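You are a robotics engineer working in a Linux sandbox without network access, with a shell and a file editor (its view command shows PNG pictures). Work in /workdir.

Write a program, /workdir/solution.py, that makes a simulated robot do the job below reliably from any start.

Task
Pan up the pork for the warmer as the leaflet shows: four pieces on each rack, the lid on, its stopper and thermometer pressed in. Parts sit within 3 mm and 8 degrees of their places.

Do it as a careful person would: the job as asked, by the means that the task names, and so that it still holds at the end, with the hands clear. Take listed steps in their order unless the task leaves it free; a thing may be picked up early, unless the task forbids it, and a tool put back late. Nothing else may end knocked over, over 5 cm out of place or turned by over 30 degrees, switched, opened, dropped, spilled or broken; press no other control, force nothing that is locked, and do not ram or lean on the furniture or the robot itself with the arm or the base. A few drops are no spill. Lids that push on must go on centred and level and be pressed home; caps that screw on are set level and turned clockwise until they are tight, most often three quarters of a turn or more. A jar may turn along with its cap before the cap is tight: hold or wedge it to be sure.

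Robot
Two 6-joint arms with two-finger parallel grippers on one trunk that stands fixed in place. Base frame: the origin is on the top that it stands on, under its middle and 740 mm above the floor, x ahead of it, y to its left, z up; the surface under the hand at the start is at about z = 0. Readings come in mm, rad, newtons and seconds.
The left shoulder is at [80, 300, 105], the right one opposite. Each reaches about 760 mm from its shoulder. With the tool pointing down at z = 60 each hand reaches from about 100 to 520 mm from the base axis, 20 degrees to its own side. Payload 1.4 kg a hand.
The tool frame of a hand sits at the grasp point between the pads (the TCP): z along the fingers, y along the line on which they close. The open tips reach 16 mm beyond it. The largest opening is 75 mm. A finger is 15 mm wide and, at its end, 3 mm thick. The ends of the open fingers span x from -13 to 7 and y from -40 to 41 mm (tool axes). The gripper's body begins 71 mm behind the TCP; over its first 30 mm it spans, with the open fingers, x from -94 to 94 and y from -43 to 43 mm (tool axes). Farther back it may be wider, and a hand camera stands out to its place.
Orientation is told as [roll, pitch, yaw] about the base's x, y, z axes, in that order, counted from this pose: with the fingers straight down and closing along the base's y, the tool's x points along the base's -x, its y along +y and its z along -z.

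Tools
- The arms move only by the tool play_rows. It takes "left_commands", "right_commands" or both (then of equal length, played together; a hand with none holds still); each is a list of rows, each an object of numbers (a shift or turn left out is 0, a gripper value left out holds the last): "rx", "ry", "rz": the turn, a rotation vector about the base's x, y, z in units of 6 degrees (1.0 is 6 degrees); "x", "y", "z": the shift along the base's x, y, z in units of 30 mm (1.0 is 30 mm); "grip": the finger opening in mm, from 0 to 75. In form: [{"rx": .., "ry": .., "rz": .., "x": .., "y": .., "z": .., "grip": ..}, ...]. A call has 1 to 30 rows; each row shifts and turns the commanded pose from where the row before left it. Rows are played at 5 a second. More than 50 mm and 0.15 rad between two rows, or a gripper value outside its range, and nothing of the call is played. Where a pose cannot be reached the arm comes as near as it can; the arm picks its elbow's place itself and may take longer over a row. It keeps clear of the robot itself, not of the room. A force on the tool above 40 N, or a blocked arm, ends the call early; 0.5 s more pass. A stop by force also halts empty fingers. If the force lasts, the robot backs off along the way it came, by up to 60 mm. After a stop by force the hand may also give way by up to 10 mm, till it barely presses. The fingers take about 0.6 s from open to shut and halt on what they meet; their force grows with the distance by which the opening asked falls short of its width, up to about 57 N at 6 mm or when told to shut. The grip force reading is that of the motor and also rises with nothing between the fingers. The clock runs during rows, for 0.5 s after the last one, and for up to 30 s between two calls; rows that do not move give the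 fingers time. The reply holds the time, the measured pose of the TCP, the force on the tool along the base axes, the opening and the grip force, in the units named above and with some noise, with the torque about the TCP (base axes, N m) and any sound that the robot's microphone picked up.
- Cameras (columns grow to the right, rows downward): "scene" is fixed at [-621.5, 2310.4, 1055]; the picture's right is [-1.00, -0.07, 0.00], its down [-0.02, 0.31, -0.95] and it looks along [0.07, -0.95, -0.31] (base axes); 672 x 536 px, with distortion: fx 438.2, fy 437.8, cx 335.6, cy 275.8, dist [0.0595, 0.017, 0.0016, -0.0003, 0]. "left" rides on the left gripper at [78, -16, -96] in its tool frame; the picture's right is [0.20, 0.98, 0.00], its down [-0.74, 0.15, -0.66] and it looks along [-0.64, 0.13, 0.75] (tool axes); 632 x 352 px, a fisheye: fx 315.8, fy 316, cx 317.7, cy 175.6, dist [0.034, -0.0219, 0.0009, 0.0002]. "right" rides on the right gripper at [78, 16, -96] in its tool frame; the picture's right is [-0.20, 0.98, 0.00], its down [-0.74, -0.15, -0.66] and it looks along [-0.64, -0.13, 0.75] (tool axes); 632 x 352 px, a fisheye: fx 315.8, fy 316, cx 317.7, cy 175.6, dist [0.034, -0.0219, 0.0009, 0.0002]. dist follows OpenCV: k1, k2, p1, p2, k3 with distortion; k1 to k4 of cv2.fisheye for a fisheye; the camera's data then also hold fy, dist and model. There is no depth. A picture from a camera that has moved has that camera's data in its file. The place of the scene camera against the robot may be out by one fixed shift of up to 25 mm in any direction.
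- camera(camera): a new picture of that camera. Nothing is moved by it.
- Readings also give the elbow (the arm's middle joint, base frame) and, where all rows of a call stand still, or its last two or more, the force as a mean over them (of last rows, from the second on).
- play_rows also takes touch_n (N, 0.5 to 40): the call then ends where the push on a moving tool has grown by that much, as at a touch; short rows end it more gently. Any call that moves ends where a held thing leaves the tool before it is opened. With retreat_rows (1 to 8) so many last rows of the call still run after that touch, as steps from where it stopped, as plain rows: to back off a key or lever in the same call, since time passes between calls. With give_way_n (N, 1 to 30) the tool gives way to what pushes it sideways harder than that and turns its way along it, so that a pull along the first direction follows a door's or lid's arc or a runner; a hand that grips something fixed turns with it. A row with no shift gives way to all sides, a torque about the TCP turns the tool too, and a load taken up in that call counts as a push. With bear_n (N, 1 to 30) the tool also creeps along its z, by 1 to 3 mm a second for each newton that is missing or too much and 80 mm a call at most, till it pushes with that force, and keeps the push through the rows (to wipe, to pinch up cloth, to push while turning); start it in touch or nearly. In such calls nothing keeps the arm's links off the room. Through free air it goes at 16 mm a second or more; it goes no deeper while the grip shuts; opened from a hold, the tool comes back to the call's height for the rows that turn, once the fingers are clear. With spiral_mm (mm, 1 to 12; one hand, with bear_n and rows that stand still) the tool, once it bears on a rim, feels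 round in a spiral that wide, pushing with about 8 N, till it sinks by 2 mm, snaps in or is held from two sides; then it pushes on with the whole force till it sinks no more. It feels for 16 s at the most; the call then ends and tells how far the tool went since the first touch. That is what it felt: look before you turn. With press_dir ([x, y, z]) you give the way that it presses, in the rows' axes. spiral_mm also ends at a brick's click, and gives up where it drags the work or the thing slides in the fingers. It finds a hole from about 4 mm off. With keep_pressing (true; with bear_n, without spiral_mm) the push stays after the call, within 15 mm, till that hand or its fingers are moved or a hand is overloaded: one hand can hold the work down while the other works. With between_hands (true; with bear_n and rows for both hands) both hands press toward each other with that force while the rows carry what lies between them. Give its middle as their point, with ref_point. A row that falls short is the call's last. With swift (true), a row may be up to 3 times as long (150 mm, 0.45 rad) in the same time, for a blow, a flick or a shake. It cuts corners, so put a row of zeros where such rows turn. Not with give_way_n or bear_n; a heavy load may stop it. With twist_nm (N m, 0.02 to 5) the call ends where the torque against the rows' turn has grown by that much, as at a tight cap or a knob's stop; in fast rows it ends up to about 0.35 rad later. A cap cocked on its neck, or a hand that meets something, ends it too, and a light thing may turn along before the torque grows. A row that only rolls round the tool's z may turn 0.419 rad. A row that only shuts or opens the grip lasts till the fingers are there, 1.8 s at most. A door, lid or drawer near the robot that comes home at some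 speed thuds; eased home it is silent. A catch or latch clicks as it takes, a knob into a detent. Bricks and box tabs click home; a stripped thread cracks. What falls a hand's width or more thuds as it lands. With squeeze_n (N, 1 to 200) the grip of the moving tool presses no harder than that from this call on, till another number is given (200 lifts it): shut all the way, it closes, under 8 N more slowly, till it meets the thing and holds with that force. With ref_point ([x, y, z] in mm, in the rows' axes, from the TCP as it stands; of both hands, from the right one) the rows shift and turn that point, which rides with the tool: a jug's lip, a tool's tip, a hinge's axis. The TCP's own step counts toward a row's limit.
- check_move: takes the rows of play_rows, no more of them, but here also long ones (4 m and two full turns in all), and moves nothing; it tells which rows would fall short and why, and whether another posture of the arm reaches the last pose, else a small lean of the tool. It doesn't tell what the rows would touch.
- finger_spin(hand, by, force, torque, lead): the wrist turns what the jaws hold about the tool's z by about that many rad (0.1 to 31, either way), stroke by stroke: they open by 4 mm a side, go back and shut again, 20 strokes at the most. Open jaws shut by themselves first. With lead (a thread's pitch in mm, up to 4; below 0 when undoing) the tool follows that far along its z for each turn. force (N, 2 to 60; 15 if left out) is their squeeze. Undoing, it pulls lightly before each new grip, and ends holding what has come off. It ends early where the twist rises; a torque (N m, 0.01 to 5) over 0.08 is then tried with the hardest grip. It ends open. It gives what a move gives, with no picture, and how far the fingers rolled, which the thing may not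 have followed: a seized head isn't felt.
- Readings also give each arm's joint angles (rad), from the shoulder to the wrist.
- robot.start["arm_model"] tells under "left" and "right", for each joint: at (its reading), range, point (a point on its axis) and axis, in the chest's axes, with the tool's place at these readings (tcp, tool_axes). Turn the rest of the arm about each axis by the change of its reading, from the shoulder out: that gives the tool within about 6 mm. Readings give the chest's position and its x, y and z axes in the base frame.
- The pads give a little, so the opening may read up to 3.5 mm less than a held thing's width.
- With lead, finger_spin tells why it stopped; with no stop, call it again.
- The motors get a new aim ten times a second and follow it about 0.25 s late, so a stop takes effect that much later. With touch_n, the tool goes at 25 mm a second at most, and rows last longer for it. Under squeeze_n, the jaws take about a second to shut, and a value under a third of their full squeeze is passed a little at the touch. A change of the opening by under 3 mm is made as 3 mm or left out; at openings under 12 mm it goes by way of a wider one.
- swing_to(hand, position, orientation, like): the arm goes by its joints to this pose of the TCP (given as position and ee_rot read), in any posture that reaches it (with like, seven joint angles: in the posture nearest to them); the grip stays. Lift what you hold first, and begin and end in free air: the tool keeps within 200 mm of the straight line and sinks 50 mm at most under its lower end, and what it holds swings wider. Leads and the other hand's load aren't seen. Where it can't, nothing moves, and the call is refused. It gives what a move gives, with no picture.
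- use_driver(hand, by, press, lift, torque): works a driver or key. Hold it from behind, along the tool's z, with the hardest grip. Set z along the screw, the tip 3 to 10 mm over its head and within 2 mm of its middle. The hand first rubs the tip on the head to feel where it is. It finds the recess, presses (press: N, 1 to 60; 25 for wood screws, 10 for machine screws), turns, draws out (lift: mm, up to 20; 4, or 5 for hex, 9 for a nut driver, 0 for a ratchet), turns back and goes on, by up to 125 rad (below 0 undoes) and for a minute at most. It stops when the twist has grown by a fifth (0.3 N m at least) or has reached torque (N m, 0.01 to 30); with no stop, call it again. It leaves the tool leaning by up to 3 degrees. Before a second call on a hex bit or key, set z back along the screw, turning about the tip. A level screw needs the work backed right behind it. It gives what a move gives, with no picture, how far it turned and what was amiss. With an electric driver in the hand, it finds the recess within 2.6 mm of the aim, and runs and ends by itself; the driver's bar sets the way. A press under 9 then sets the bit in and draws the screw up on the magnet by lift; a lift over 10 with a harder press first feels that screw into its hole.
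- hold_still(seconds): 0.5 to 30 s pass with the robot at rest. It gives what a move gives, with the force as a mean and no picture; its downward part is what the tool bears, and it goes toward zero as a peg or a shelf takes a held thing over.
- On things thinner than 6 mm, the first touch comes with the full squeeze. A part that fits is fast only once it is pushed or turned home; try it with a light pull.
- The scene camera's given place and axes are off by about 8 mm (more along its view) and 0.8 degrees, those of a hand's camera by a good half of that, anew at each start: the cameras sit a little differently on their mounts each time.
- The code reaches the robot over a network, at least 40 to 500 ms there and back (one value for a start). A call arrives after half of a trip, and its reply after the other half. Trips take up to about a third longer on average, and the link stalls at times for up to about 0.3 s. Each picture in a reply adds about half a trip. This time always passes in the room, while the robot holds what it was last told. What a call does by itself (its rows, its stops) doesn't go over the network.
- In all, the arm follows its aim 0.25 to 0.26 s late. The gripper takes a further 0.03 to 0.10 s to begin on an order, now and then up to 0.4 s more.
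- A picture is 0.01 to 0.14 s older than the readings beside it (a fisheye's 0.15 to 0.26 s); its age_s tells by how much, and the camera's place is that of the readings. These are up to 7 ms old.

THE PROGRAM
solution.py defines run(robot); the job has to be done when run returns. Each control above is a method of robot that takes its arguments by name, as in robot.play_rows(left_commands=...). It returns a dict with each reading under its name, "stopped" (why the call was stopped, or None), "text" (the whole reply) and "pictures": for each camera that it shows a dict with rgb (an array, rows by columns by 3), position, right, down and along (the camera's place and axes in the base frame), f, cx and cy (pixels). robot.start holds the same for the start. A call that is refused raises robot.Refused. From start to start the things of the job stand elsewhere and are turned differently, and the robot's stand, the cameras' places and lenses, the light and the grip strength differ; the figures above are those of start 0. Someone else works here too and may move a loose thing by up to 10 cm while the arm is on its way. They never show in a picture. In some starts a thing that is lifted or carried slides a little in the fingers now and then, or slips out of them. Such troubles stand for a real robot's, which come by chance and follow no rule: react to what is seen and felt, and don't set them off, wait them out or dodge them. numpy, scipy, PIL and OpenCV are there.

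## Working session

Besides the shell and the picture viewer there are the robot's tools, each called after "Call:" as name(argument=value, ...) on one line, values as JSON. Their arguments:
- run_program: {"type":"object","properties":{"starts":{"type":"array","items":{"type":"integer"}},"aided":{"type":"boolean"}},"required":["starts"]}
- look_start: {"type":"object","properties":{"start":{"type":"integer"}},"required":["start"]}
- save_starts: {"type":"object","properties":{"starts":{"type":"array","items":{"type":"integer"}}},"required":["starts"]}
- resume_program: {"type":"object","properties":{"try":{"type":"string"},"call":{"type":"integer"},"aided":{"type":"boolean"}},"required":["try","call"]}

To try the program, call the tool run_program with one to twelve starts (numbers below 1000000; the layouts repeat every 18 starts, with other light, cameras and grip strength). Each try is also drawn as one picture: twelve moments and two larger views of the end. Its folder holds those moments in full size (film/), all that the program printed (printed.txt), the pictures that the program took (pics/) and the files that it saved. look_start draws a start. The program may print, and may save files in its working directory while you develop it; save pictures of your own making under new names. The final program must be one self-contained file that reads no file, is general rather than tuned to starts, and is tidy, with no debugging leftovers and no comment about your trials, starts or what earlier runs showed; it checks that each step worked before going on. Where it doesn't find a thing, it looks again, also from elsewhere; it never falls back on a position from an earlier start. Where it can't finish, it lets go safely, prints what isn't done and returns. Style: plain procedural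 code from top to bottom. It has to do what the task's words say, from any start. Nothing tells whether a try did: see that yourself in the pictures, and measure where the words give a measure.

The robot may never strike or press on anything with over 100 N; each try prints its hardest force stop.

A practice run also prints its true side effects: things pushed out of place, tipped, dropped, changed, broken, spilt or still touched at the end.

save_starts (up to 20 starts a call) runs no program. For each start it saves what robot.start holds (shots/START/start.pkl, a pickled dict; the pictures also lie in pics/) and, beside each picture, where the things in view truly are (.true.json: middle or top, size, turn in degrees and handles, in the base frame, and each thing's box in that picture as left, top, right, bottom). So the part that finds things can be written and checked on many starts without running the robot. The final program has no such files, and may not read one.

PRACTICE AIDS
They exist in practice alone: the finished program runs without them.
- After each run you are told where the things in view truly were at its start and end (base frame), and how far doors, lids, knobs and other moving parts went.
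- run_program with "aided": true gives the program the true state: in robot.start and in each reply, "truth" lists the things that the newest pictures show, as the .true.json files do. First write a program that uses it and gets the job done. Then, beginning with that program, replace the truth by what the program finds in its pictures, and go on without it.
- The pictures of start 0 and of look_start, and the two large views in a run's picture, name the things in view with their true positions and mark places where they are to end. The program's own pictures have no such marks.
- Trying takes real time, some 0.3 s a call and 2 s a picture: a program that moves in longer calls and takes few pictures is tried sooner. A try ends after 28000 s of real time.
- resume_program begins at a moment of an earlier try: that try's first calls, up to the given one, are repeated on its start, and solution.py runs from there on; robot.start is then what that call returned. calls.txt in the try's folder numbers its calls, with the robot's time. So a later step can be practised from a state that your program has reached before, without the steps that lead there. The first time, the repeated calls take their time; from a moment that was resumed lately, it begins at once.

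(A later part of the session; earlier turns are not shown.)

View /workdir/v/lay0.png

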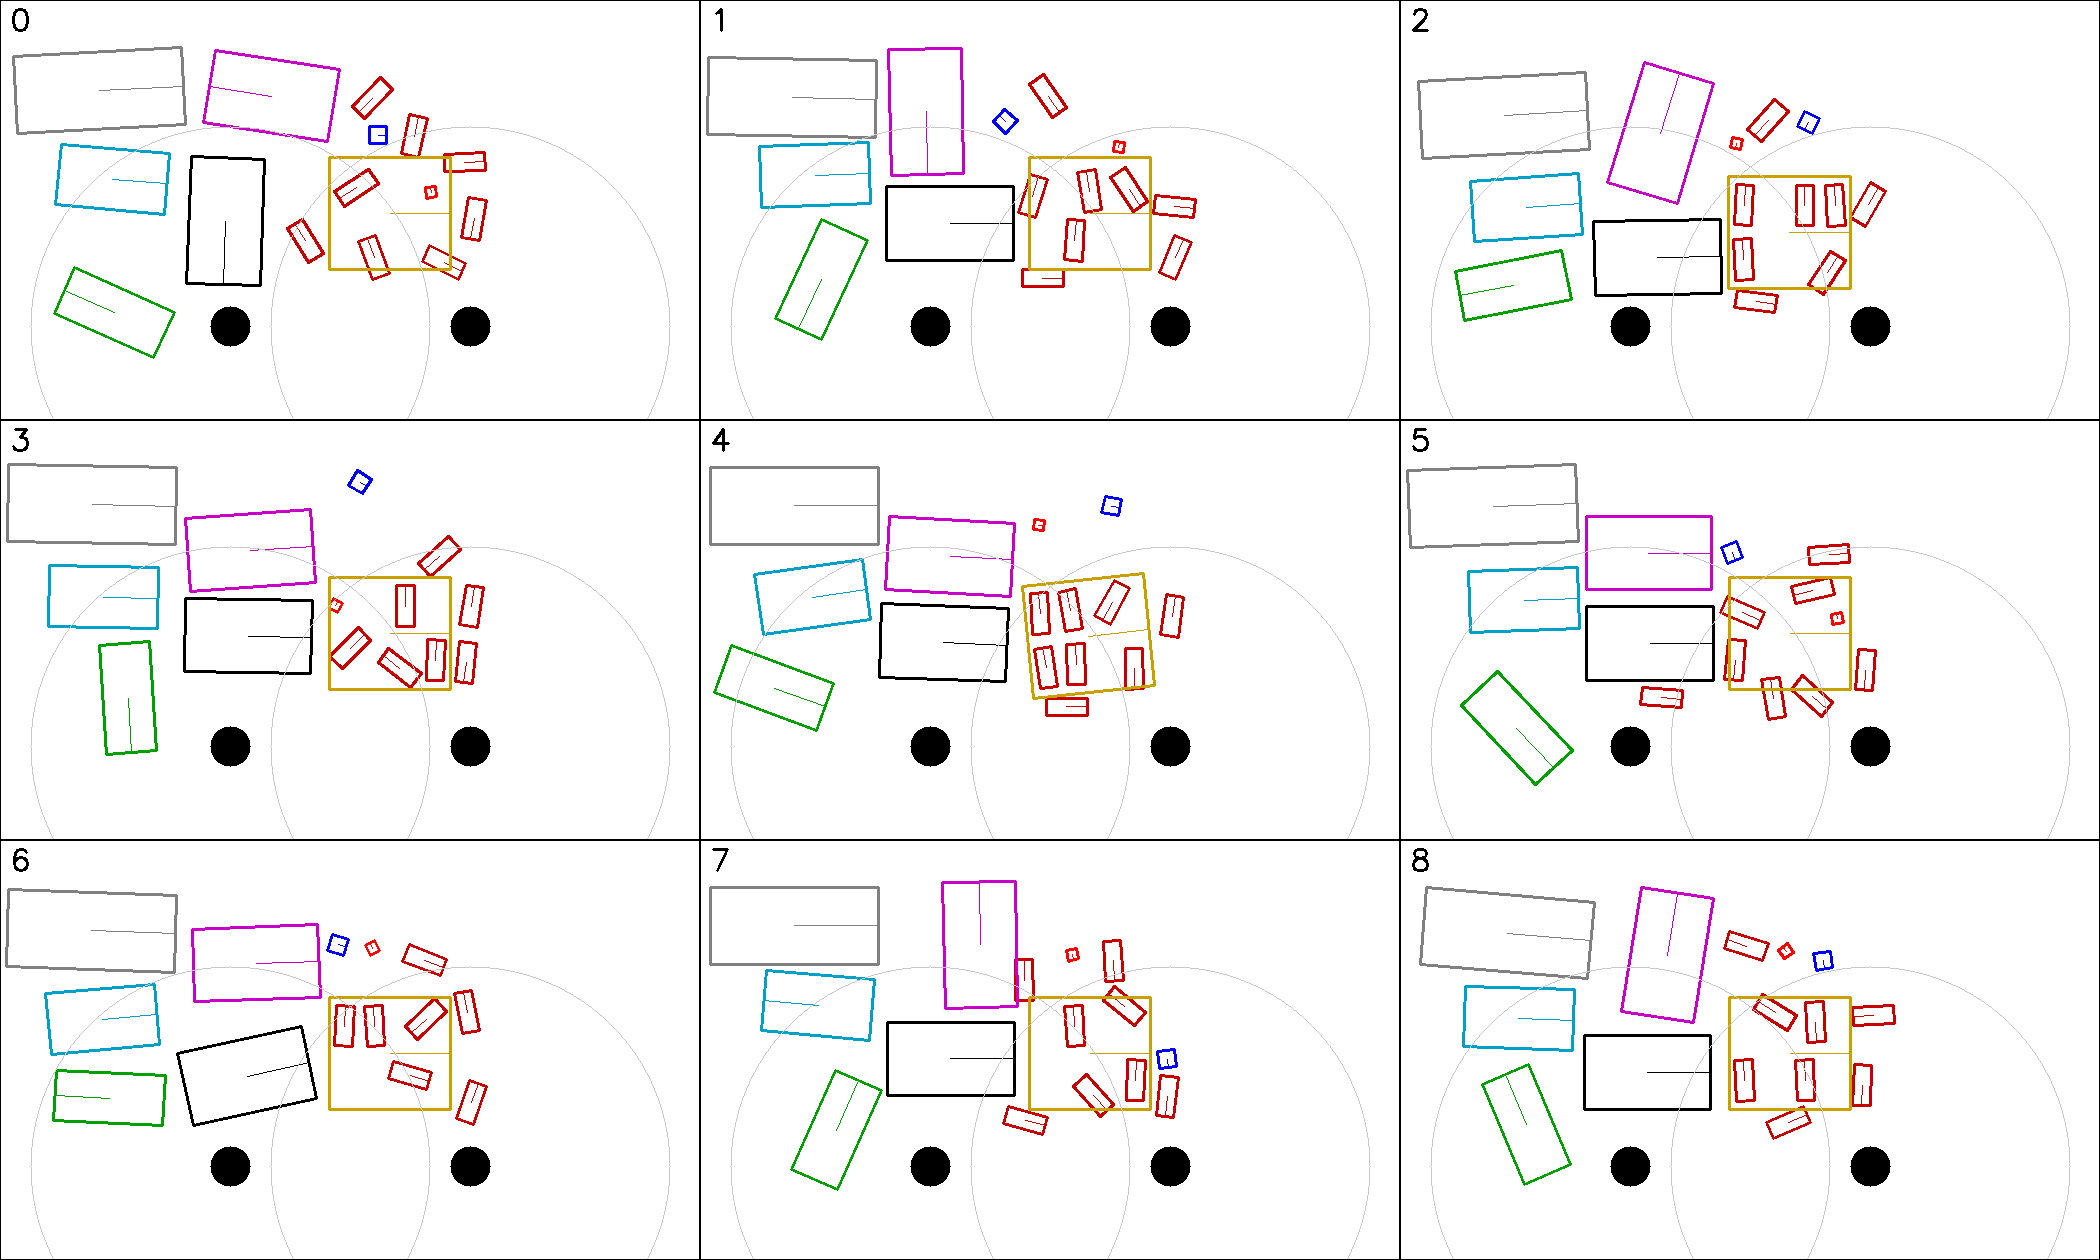

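View /workdir/v/lay1.png

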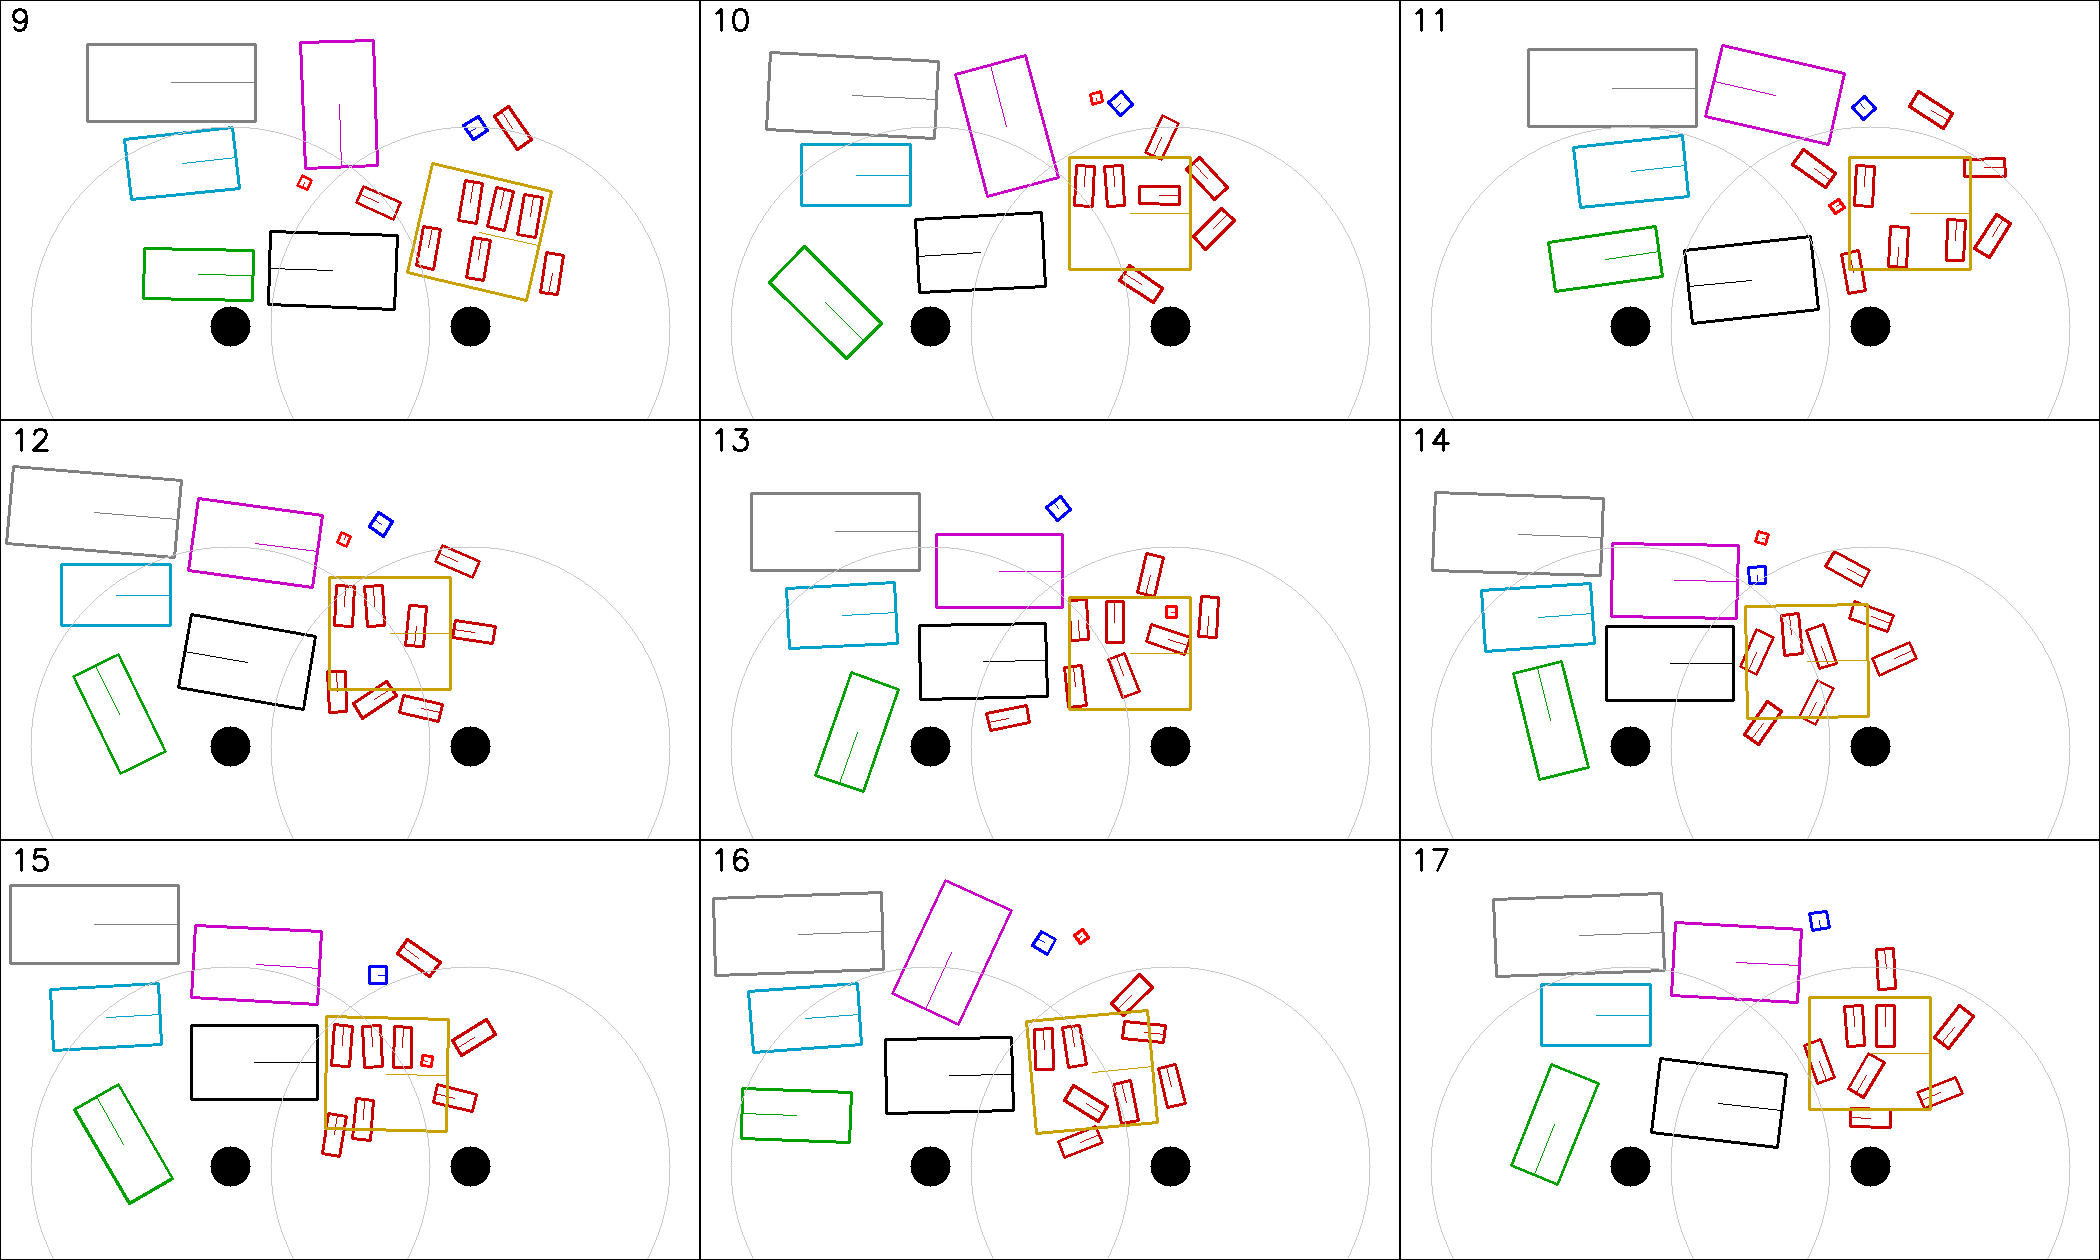

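```bash
cd /workdir; cat > dev/mont.py <<'E'
import cv2,numpy as np,json
ims=[]
for s in range(18):
    im=cv2.imread(f'shots/{s}/pics/000_scene.png')
    th=json.load(open(f'shots/{s}/pics/000_scene.true.json'))['things']
    b=np.array([t['box'] for t in th if 'box' in t])
    x0,y0=b[:,:2].min(0)-15;x1,y1=b[:,2:].max(0)+15
    cx,cy=(x0+x1)/2,(y0+y1)/2;w=max(x1-x0,(y1-y0)*1.5)
    s_=600/w
    M=np.array([[s_,0,300-s_*cx],[0,s_,200-s_*cy]])
    o=cv2.warpAffine(im,M,(600,400),flags=cv2.INTER_CUBIC);cv2.putText(o,str(s),(10,30),0,1,(0,255,255),2)
    ims.append(o)
for k in range(2):
    cv2.imwrite(f'v/sc{k}.jpg',np.vstack([np.hstack(ims[9*k+3*r:9*k+3*r+3]) for r in range(3)]))
for c in('left','right'):
    ims=[cv2.imread(f'shots/{s}/pics/000_{c}.png') for s in range(12)]
    cv2.imwrite(f'v/{c}.jpg',np.vstack([np.hstack(ims[3*r:3*r+3]) for r in range(4)]))
E
python3 dev/mont.py
```

```text
(no output)
```

View /workdir/v/sc0.jpg

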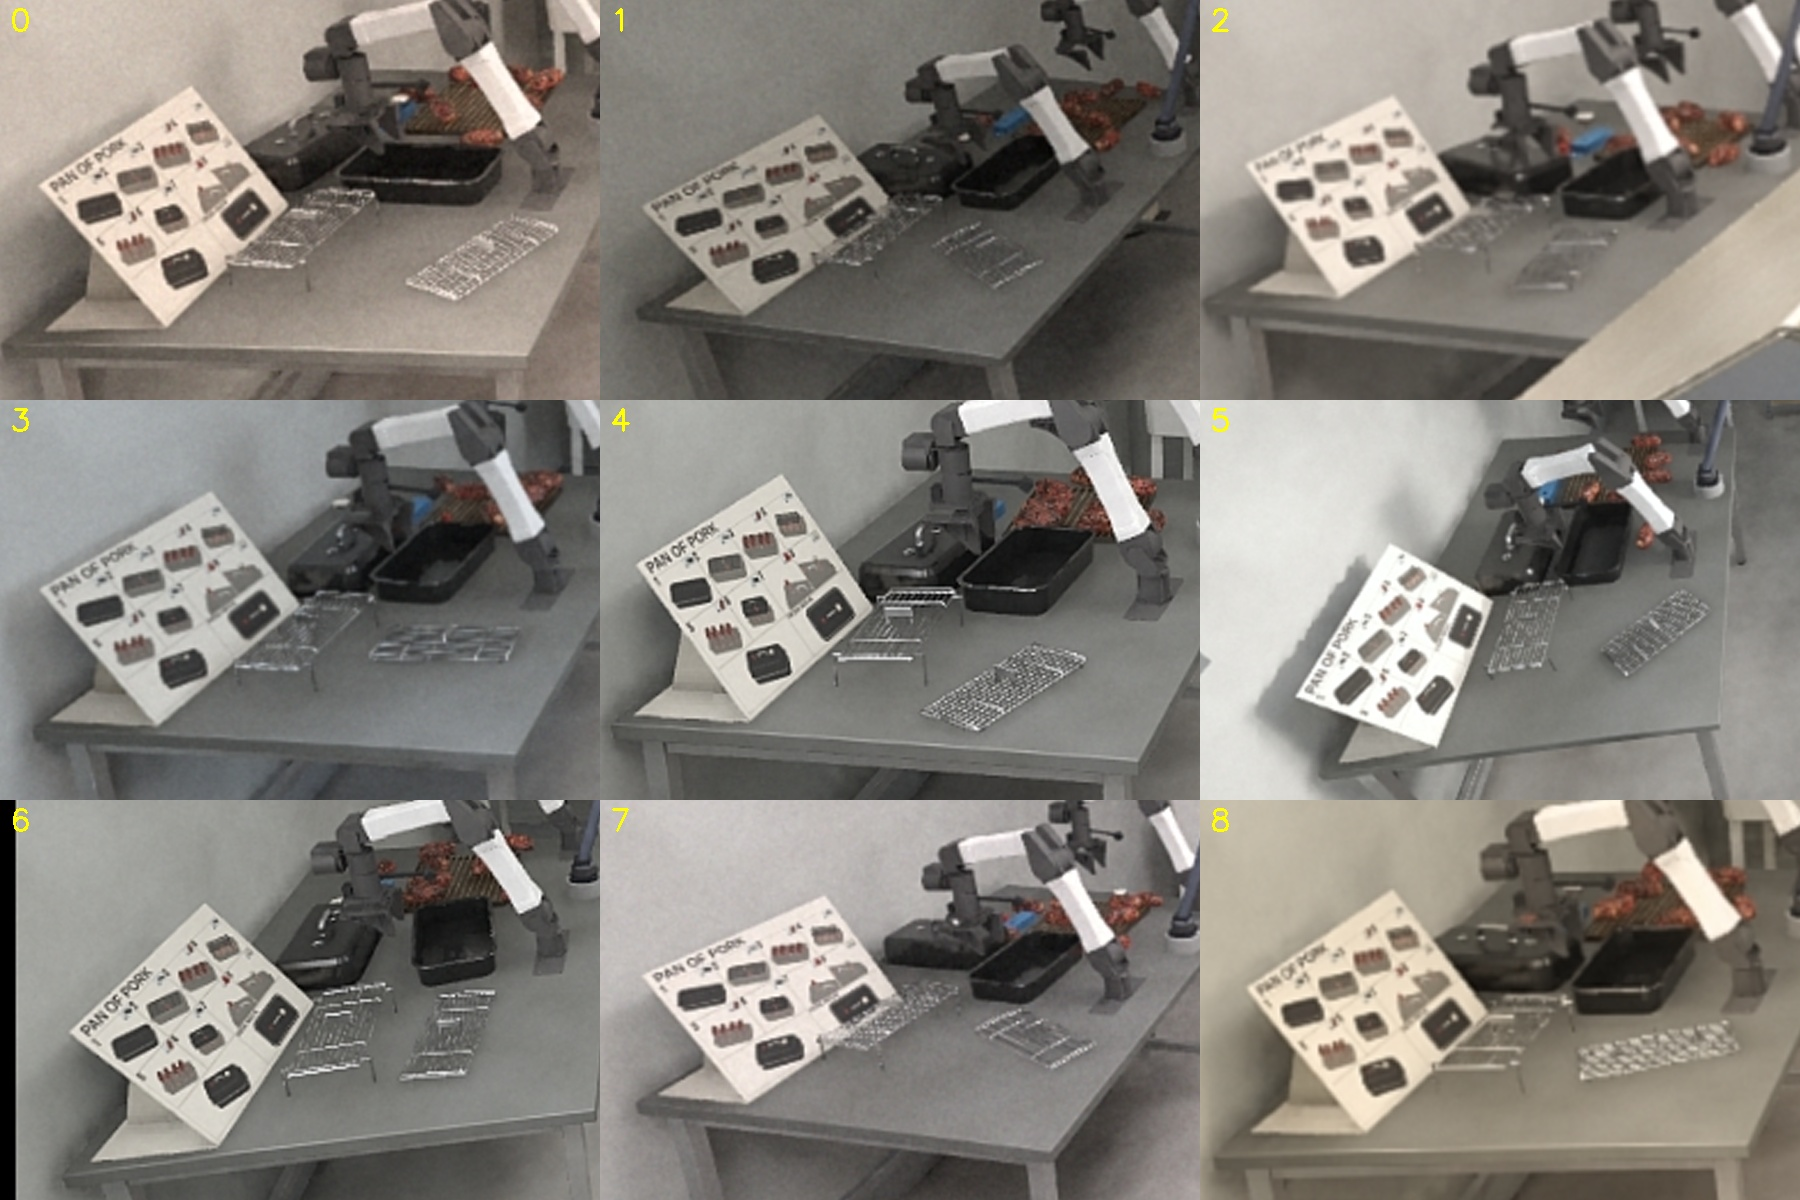

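View /workdir/v/left.jpg

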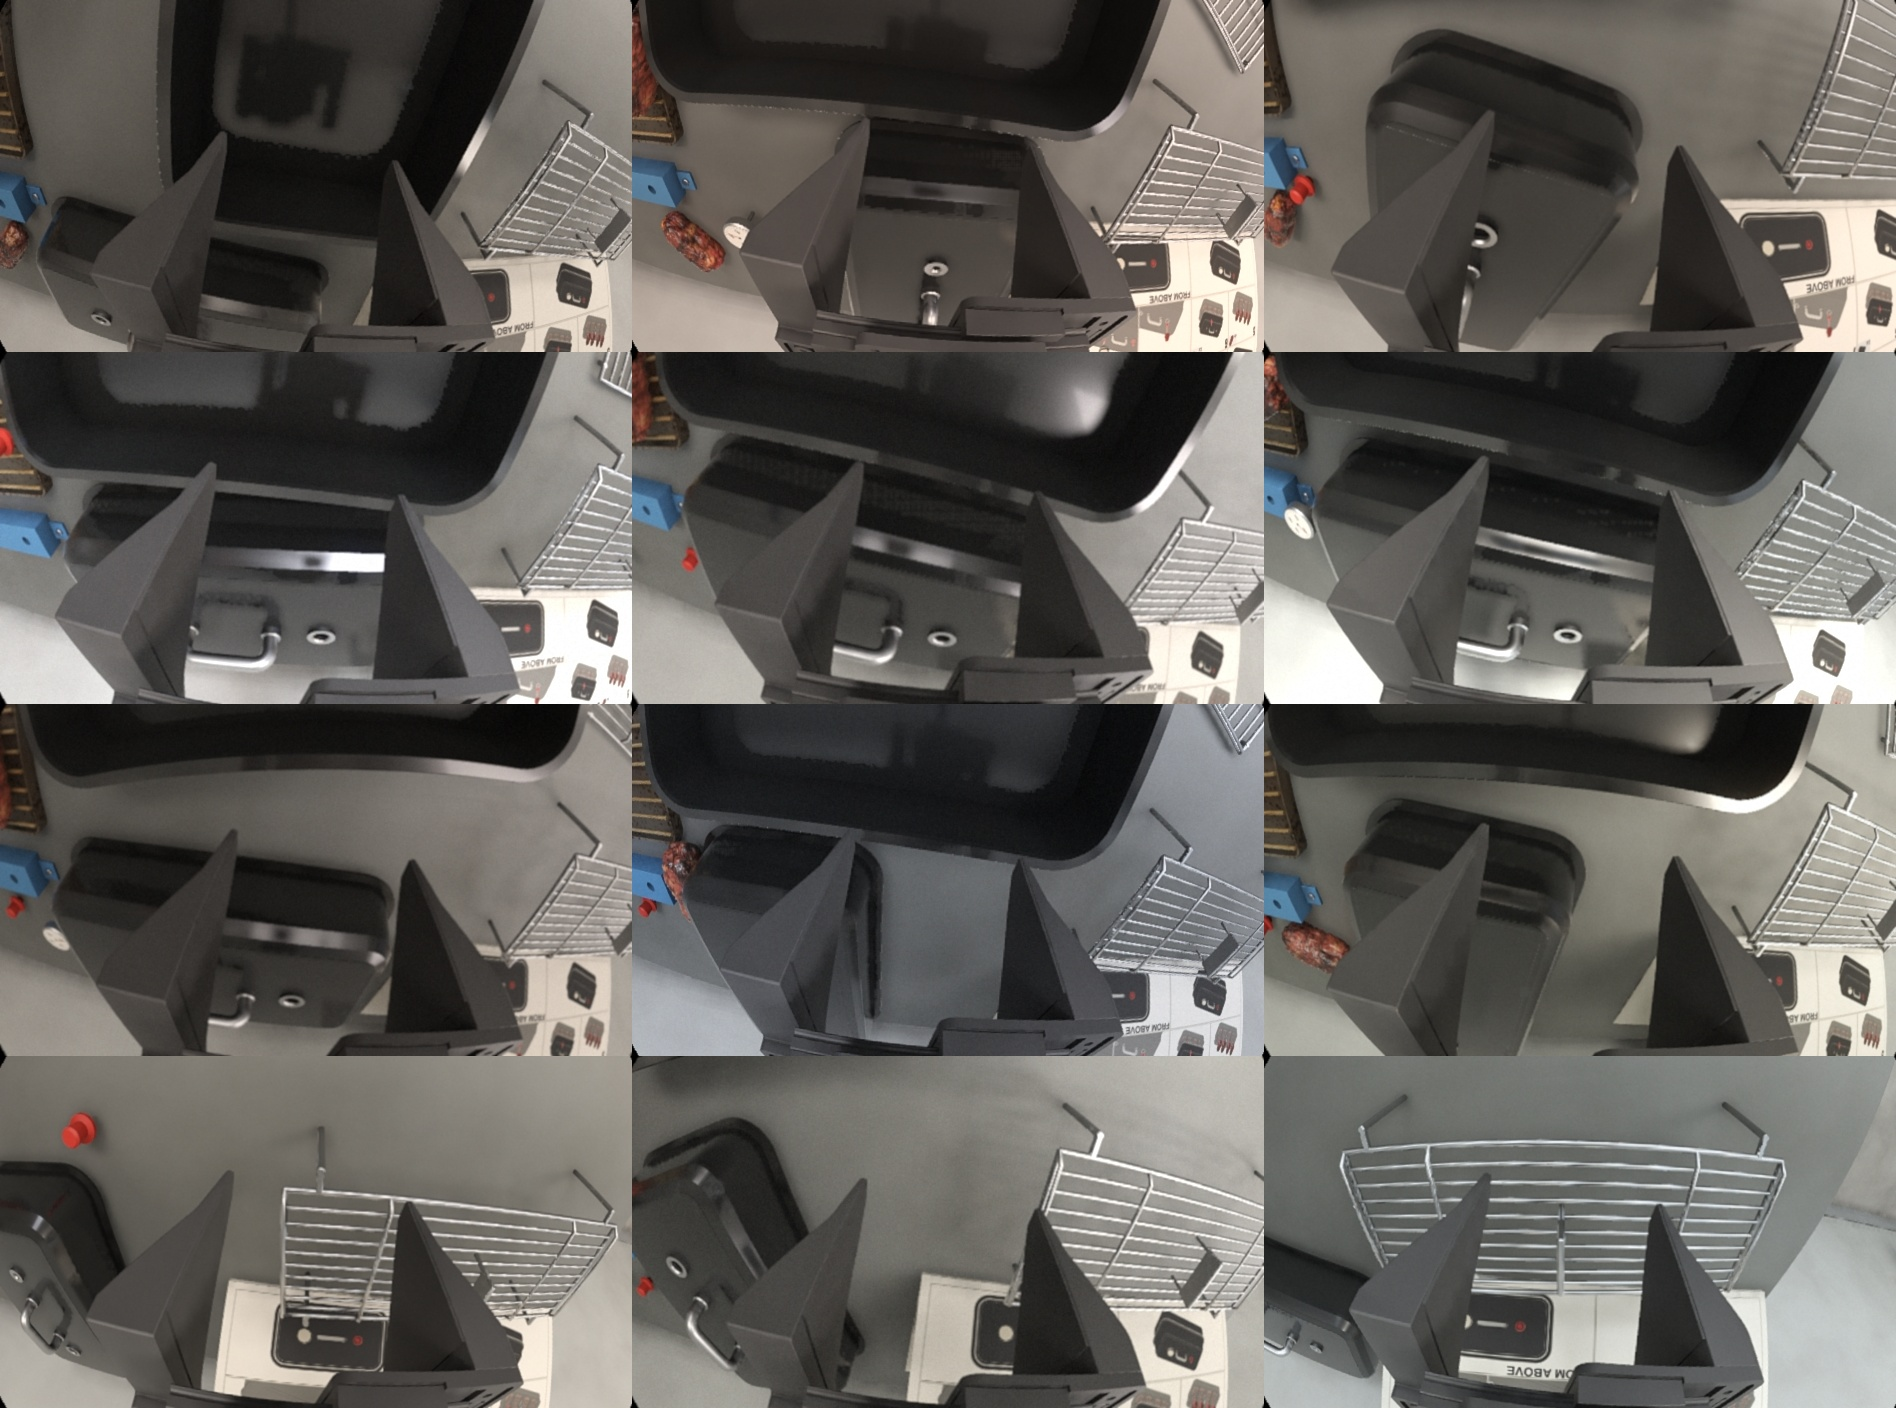

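View /workdir/v/right.jpg

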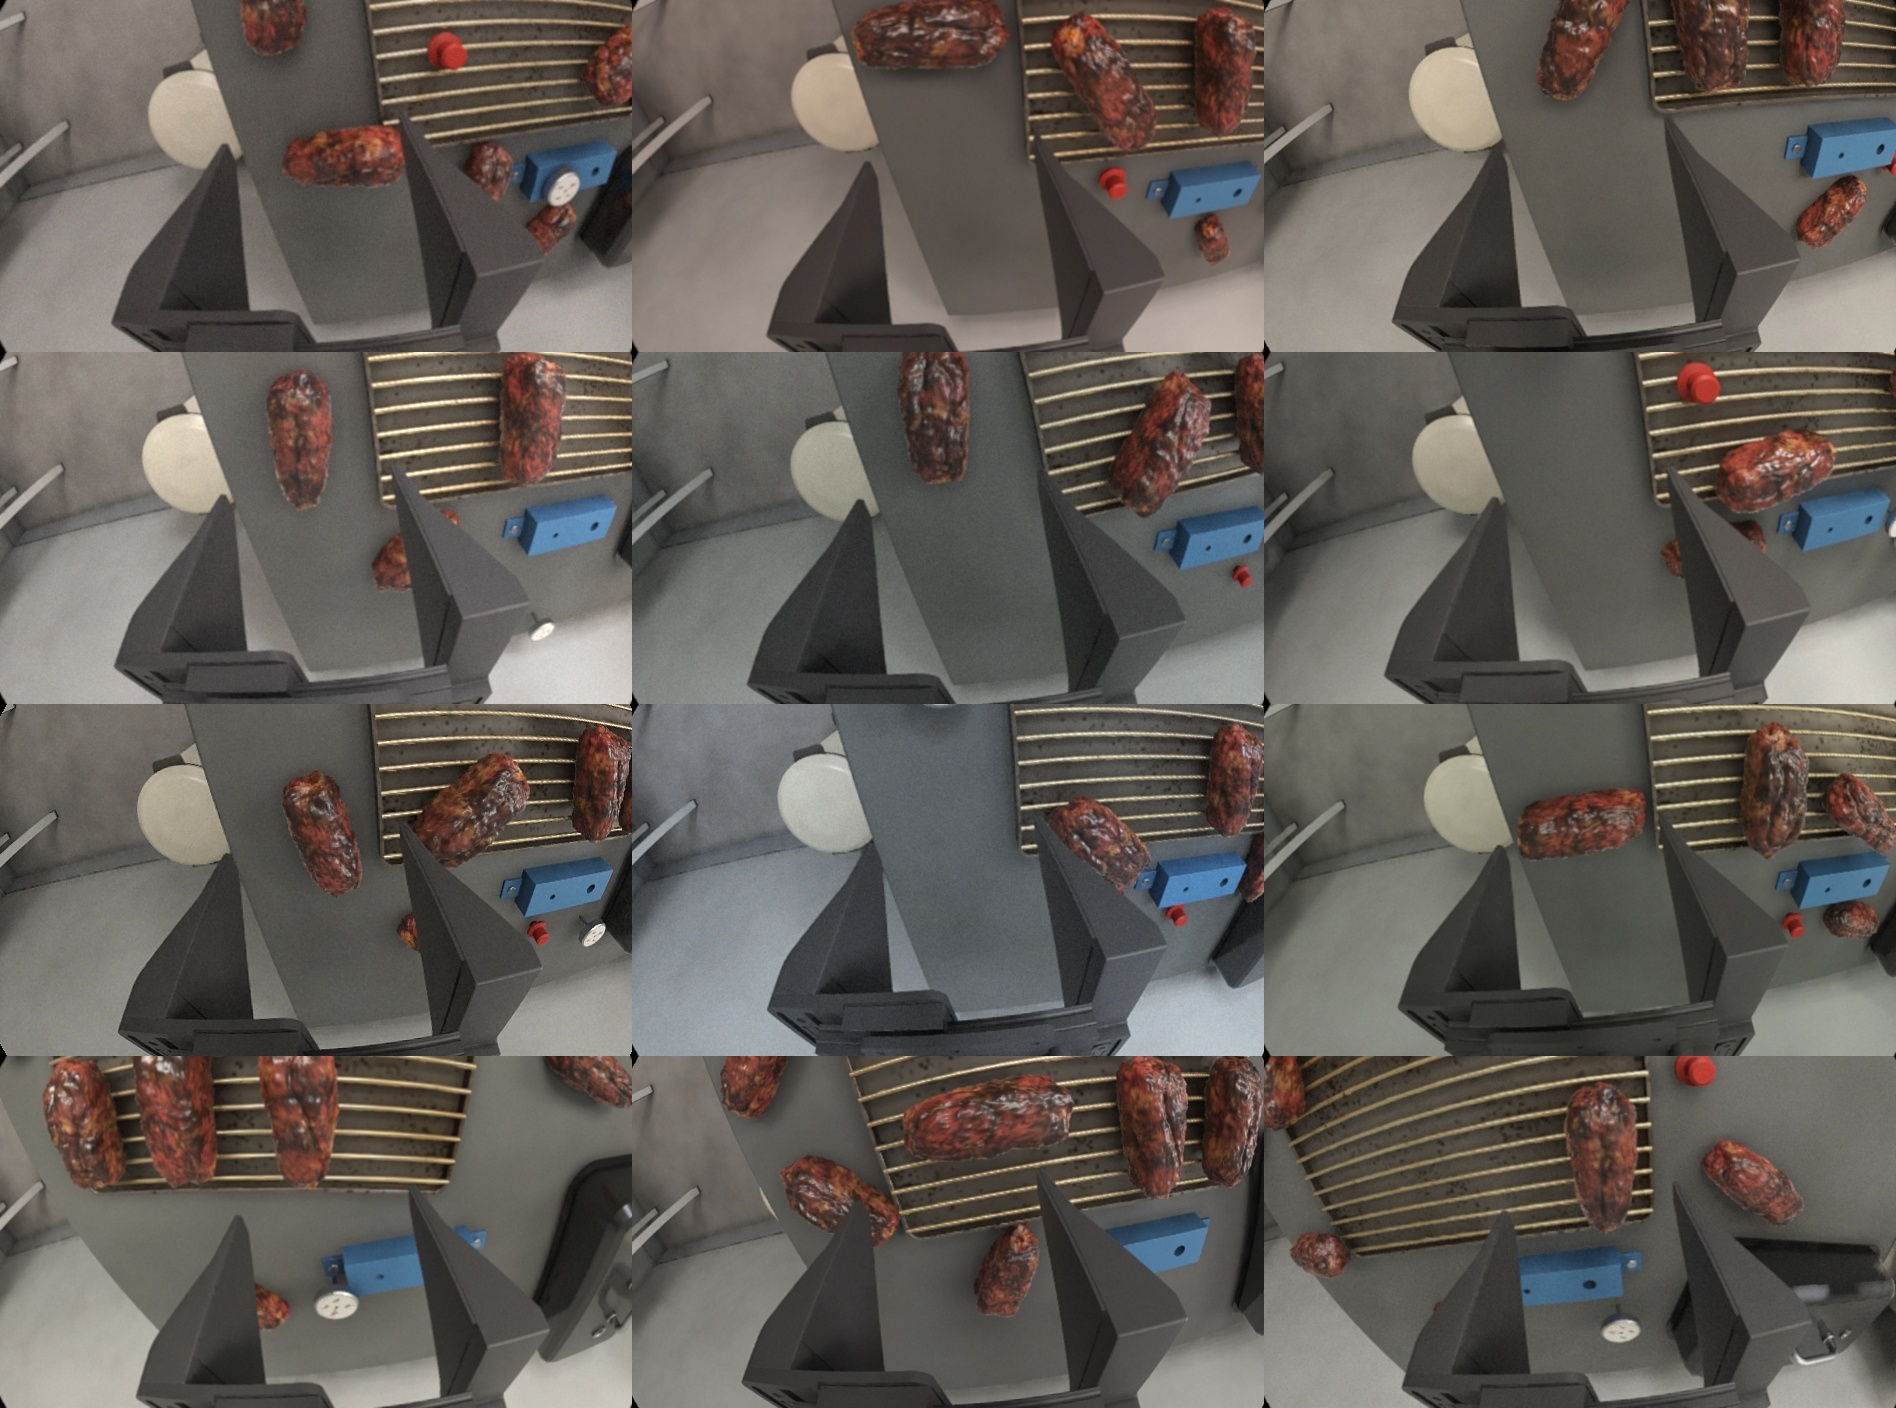

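```bash
cd /workdir; cat > dev/xlib.py <<'E'
import numpy as np, cv2, pickle, os, time
from scipy.spatial.transform import Rotation as Rot
R0=np.diag([-1.,1.,-1.])
def ee2R(e): return Rot.from_euler('xyz',e).as_matrix()@R0
def R2ee(R): return Rot.from_matrix(R@R0.T).as_euler('xyz')
def rv(v): return Rot.from_rotvec(v).as_matrix()
def toolR(yaw=0,tilt=0,az=None,roll=0):
    # yaw about vertical (deg), then lean the fingers outward by tilt toward azimuth az
    if az is None: az=yaw
    a=np.radians(az)
    return rv(np.array([np.sin(a),-np.cos(a),0])*np.radians(tilt))@rv([0,0,np.radians(yaw)])@R0
LOG=[]
def keep(tag,r):
    d={k:v for k,v in r.items()}
    LOG.append((tag,d))
    return r
def dump(name='log.pkl'):
    pickle.dump(LOG,open(name,'wb'))
E
cat > dev/e1.py <<'E'
def run(robot):
    print(os.getcwd(), os.listdir('.'), os.path.exists('/workdir/dev'))
    keep('start',robot.start)
    t=time.time()
    r=robot.play_rows(left_commands=[{'z':1}]*5,right_commands=[{'z':1}]*5); keep('up',r)
    print(time.time()-t,r['text'],r['pictures'].keys(),r.keys())
    def view(h,p,R):
        t=time.time()
        try:
            r=robot.swing_to(hand=h,position=list(map(float,p)),orientation=list(map(float,R2ee(R))))
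        except robot.Refused as e:
            print('refused',p,e);return
        keep('swing',r)
        t1=time.time()
        c=robot.camera(camera=h);keep('cam',c)
        print(p,np.round(R2ee(R),3),r[h+'_position'],r[h+'_ee_rot'],r[h+'_joint angles'],r['stopped'],r['clock'],t1-t,time.time()-t1)
        return r,c
    r,c=view('left',(450,560,260),toolR(0,0))
    print(r['text'],c['text'],c.keys())
    view('left',(500,520,260),toolR(0,0))
    view('left',(500,620,260),toolR(0,0))
    view('left',(500,720,260),toolR(0,0))
    view('left',(530,520,200),toolR(0,5))
    view('left',(530,620,200),toolR(0,5))
    view('left',(530,720,200),toolR(0,10))
    view('left',(400,600,250),toolR(0,-20))
    view('left',(200,600,150),toolR(70,-10))
    view('left',(350,300,250),toolR(0,-20))
    view('left',(550,200,250),toolR(0,0))
    dump()
E
cat dev/xlib.py dev/e1.py > solution.py
```

```text
(no output)
```

Call:
run_program(starts=[4], aided=true)

```text
start 4: the program crashed; ended at 2 s after 2 calls; force stops 0; side effects: none; picture: runs/002_start4/film.png
truly, at the start (base frame, mm): small roaster pan middle [318.0, 266.0, 30.0], turned -92.0 degrees; low pan rack middle [205.0, 690.0, 21.0], turned -110.0 degrees; tall pan rack middle [432.0, 593.0, 47.0], turned -82.0 degrees; pork piece middle [256.0, 10.0, 38.0], turned 9.0 degrees; pork piece middle [264.0, -65.0, 38.0], turned 2.0 degrees; pork piece middle [158.0, -42.0, 20.0], turned -90.0 degrees; pork piece middle [253.0, -211.0, 38.0], turned -179.0 degrees; pork piece middle [391.0, 25.0, 38.0], turned 3.0 degrees; pork piece middle [399.0, -51.0, 38.0], turned 10.0 degrees; pork piece middle [419.0, -156.0, 38.0], turned 151.0 degrees; pork piece middle [385.0, -306.0, 20.0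], turned -8.0 degrees; domed pan lid middle [534.0, 250.0, 57.0], turned -93.0 degrees; vent stopper middle [612.0, 28.0, 15.0], turned -97.0 degrees; pan thermometer middle [660.0, -154.0, 19.0], turned -102.0 degrees; cooling grate middle [335.0, -96.0, 9.0], turned -84.0 degrees; leaflet middle [661.0, 640.0, 133.0], turned -90.0 degrees
truly, at the end (base frame, mm): small roaster pan middle [318.0, 266.0, 30.0], turned -92.0 degrees; low pan rack middle [205.0, 690.0, 21.0], turned -110.0 degrees; tall pan rack middle [432.0, 593.0, 47.0], turned -82.0 degrees; pork piece middle [256.0, 10.0, 38.0], turned 9.0 degrees; pork piece middle [264.0, -65.0, 38.0], turned 2.0 degrees; pork piece middle [158.0, -42.0, 20.0], turned -90.0 degrees; pork piece middle [253.0, -211.0, 38.0], turned -179.0 degrees; pork piece middle [391.0, 25.0, 38.0], turned 3.0 degrees; pork piece middle [399.0, -51.0, 38.0], turned 10.0 degrees; pork piece middle [419.0, -156.0, 38.0], turned 151.0 degrees; pork piece middle [385.0, -306.0, 20.0], turned -8.0 degrees; domed pan lid middle [534.0, 250.0, 57.0], turned -93.0 degrees; vent stopper middle [612.0, 28.0, 15.0], turned -97.0 degrees; pan thermometer middle [660.0, -154.0, 19.0], turned -102.0 degrees; cooling grate middle [335.0, -96.0, 9.0], turned -84.0 degrees; leaflet middle [661.0, 640.0, 133.0], turned -90.0 degrees
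/workdir/runs/002_start4 ['.link', 'solution.py', 'printed.txt', 'pics'] True
2.4069533348083496 clock: 1.3
left_position: [395.6, 295.8, 147.1]
left_ee_rot: [-0.005, 0.021, -0.002]
left_wrist_force: [2.0, 0.8, 1.0]
left_ft_torque: [0.01, 0.0, -0.02]
left_grip_width: 75.0
left_grip_force: 0.0
left_joint angles: [0.009, 0.456, 0.0, 1.178, 1.529, 1.566, 0.007]
left_elbow: [196.1, 299.1, 342.0]
left hand out of reach, approached as far as the arm can: row 2 (row 2: joint 4 at its end (1 is at the shoulder); short by 15.0 mm and 0.0 rad)
right_position: [410.7, -296.7, 143.1]
right_ee_rot: [0.005, -0.033, 0.002]
right_wrist_force: [-1.1, -0.5, -1.1]
right_ft_torque: [0.0, -0.09, 0.04]
right_grip_width: 75.0
right_grip_force: 0.0
right_joint angles: [0.007, 0.466, 0.0, 1.171, 1.473, 1.566, 0.005]
right_elbow: [199.0, -299.0, 340.9]
right hand out of reach, approached as far as the arm can: row 2 (row 2: joint 4 at its end (1 is at the shoulder); short by 31.0 mm and 0.0 rad)
left joints allow a turn about the tool's z of: [2.094, -2.094]
right joints allow a turn about the tool's z of: [2.094, -2.094]
chest position: [-0.1, -0.1, 105.0]
chest axes: [[1.0, 0.0, 0.0], [0.0, 1.0, 0.0], [0.0, 0.0, 1.0]] dict_keys([]) dict_keys(['stopped', 'text', 'clock', 'left_position', 'left_ee_rot', 'left_wrist_force', 'left_ft_torque', 'left_grip_width', 'left_grip_force', 'left_joint angles', 'left_elbow', 'left hand out of reach, approached as far as the arm can', 'right_position', 'right_ee_rot', 'right_wrist_force', 'right_ft_torque', 'right_grip_width', 'right_grip_force', 'right_joint angles', 'right_elbow', 'right hand out of reach, approached as far as the arm can', "left joints allow a turn about the tool's z of", "right joints allow a turn about the tool's z of", 'chest position',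 'chest axes', 'truth', 'pictures'])
refused (450, 560, 260) it found no way there; nothing moved
Traceback (most recent call last):
  File "solution.py", line 36, in run
    r,c=view('left',(450,560,260),toolR(0,0))
    ^^^
TypeError: cannot unpack non-iterable NoneType object
```

```bash
cd /workdir; cat > dev/kin.py <<'E'
import numpy as np, pickle
from scipy.spatial.transform import Rotation as Rot
def zero_model(m):
    q=np.array(m['at']);P=np.array(m['point'],float);A=np.array(m['axis'],float)
    tcp=np.array(m['tcp'],float);T=np.array(m['tool_axes']).T
    for i in range(7):
        if i==2: continue
        R=Rot.from_rotvec(-q[i]*A[i]/np.linalg.norm(A[i])).as_matrix()
        P[i+1:]=(P[i+1:]-P[i])@R.T+P[i];A[i+1:]=A[i+1:]@R.T;tcp=R@(tcp-P[i])+P[i];T=R@T
    return P,A,tcp,T
if __name__=='__main__':
    np.set_printoptions(precision=3,suppress=True)
    for s in(0,5,17):
        d=pickle.load(open(f'shots/{s}/start.pkl','rb'))
        for h in('left','right'):
            print(s,h,d['arm_model'][h]['at'],d['arm_model'][h]['range']);
            for x in zero_model(d['arm_model'][h]):print(x.tolist() if 0 else np.round(x,3).tolist())
E
python3 dev/kin.py
```

```text
0 left [0.00733, 0.44942, 0.0, 1.37898, 1.33867, 1.56853, 0.0089] [[-2.58309, 3.01942], [-1.53589, 2.05949], [0.0, 0.0], [0.03491, 3.05433], [-1.53589, 1.53589], [0.03491, 3.10669], [-2.05949, 2.05949]]
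[[60.0, 300.0, -40.9], [80.001, 299.947, 0.0], [80.001, 299.947, 0.0], [80.003, 299.984, 264.018], [20.005, 300.023, 509.024], [-19.495, 299.996, 583.041], [20.025, 264.783, 583.029]]
[[0.0, 0.0, -1.0], [-0.0, 1.0, 0.0], [0.0, 0.0, 0.0], [-0.0, 1.0, -0.0], [-0.0, 1.0, 0.0], [-1.0, -0.0, -0.0], [-0.0, 1.0, -0.0]]
[64.013, 133.723, 583.076]
[[1.0, -0.0, 0.0], [0.0, 0.0, -1.0], [0.0, 1.0, 0.0]]
0 right [0.00716, 0.41818, 0.0, 1.28264, 1.41476, 1.56591, 0.00576] [[-2.58309, 3.01942], [-1.53589, 2.05949], [0.0, 0.0], [0.03491, 3.05433], [-1.53589, 1.53589], [0.03491, 3.10669], [-2.05949, 2.05949]]
[[60.0, -300.0, -40.9], [80.001, -299.943, 0.0], [80.001, -299.943, 0.0], [79.974, -300.015, 264.042], [20.002, -300.022, 509.04], [-19.486, -300.022, 583.093], [19.939, -264.73, 583.083]]
[[0.0, 0.0, 1.0], [-0.0, 1.0, 0.0], [0.0, 0.0, 0.0], [-0.0, 1.0, 0.0], [-0.0, 1.0, -0.0], [1.0, 0.0, -0.0], [-0.0, 1.0, -0.0]]
[63.938, -133.721, 583.08]
[[1.0, -0.0, -0.0], [0.0, -0.0, 1.0], [-0.0, -1.0, -0.0]]
5 left [0.00628, 0.44995, 0.0, 1.33483, 1.39661, 1.56434, 0.00611] [[-2.58309, 3.01942], [-1.53589, 2.05949], [0.0, 0.0], [0.03491, 3.05433], [-1.53589, 1.53589], [0.03491, 3.10669], [-2.05949, 2.05949]]
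[[60.0, 300.0, -40.9], [80.0, 300.026, 0.0], [80.0, 300.026, 0.0], [79.952, 299.937, 264.062], [19.967, 299.996, 509.015], [-19.608, 300.019, 582.999], [19.924, 264.725, 582.976]]
[[0.0, 0.0, -1.0], [-0.0, 1.0, 0.0], [0.0, 0.0, 0.0], [-0.0, 1.0, 0.0], [-0.0, 1.0, 0.0], [-1.0, -0.0, -0.0], [-0.0, 1.0, -0.0]]
[63.962, 133.673, 582.99]
[[1.0, -0.0, 0.0], [0.0, 0.0, -1.0], [-0.0, 1.0, 0.0]]
5 right [0.00698, 0.46478, 0.0, 1.28439, 1.42873, 1.56573, 0.00646] [[-2.58309, 3.01942], [-1.53589, 2.05949], [0.0, 0.0], [0.03491, 3.05433], [-1.53589, 1.53589], [0.03491, 3.10669], [-2.05949, 2.05949]]
[[60.0, -300.0, -40.9], [80.001, -299.94, 0.0], [80.001, -299.94, 0.0], [79.973, -299.98, 263.992], [19.942, -299.975, 509.035], [-19.571, -300.041, 583.049], [19.974, -264.781, 583.042]]
[[0.0, 0.0, 1.0], [-0.0, 1.0, 0.0], [0.0, 0.0, 0.0], [-0.0, 1.0, 0.0], [-0.0, 1.0, -0.0], [1.0, 0.0, 0.0], [-0.0, 1.0, 0.0]]
[63.942, -133.794, 583.048]
[[1.0, 0.0, -0.0], [0.0, 0.0, 1.0], [0.0, -1.0, 0.0]]
17 left [0.00733, 0.45029, 0.0, 1.33343, 1.38038, 1.56626, 0.00733] [[-2.58309, 3.01942], [-1.53589, 2.05949], [0.0, 0.0], [0.03491, 3.05433], [-1.53589, 1.53589], [0.03491, 3.10669], [-2.05949, 2.05949]]
[[60.0, 300.0, -40.9], [80.001, 299.947, 0.0], [80.001, 299.947, 0.0], [79.997, 299.997, 264.015], [19.978, 299.967, 508.971], [-19.599, 300.05, 582.999], [19.911, 264.745, 582.957]]
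[[0.0, 0.0, -1.0], [0.0, 1.0, 0.0], [0.0, 0.0, 0.0], [0.0, 1.0, -0.0], [0.0, 1.0, 0.0], [-1.0, 0.0, 0.0], [0.0, 1.0, 0.0]]
[63.948, 133.71, 582.922]
[[1.0, 0.0, -0.0], [-0.0, -0.0, -1.0], [-0.0, 1.0, -0.0]]
17 right [-1.08559, 0.36949, 0.0, 1.41529, 1.34547, 1.5769, -1.08245] [[-2.58309, 3.01942], [-1.53589, 2.05949], [0.0, 0.0], [0.03491, 3.05433], [-1.53589, 1.53589], [0.03491, 3.10669], [-2.05949, 2.05949]]
[[60.0, -300.0, -40.9], [79.994, -300.029, 0.0], [79.994, -300.029, 0.0], [79.973, -299.981, 264.01], [19.968, -300.006, 509.053], [-19.455, -299.979, 583.005], [19.964, -264.628, 583.022]]
[[0.0, 0.0, 1.0], [0.0, 1.0, 0.0], [0.0, 0.0, 0.0], [0.0, 1.0, -0.0], [0.0, 1.0, -0.0], [1.0, -0.0, 0.0], [0.0, 1.0, 0.0]]
[63.962, -133.618, 582.973]
[[1.0, -0.0, 0.0], [-0.0, 0.0, 1.0], [-0.0, -1.0, 0.0]]
```

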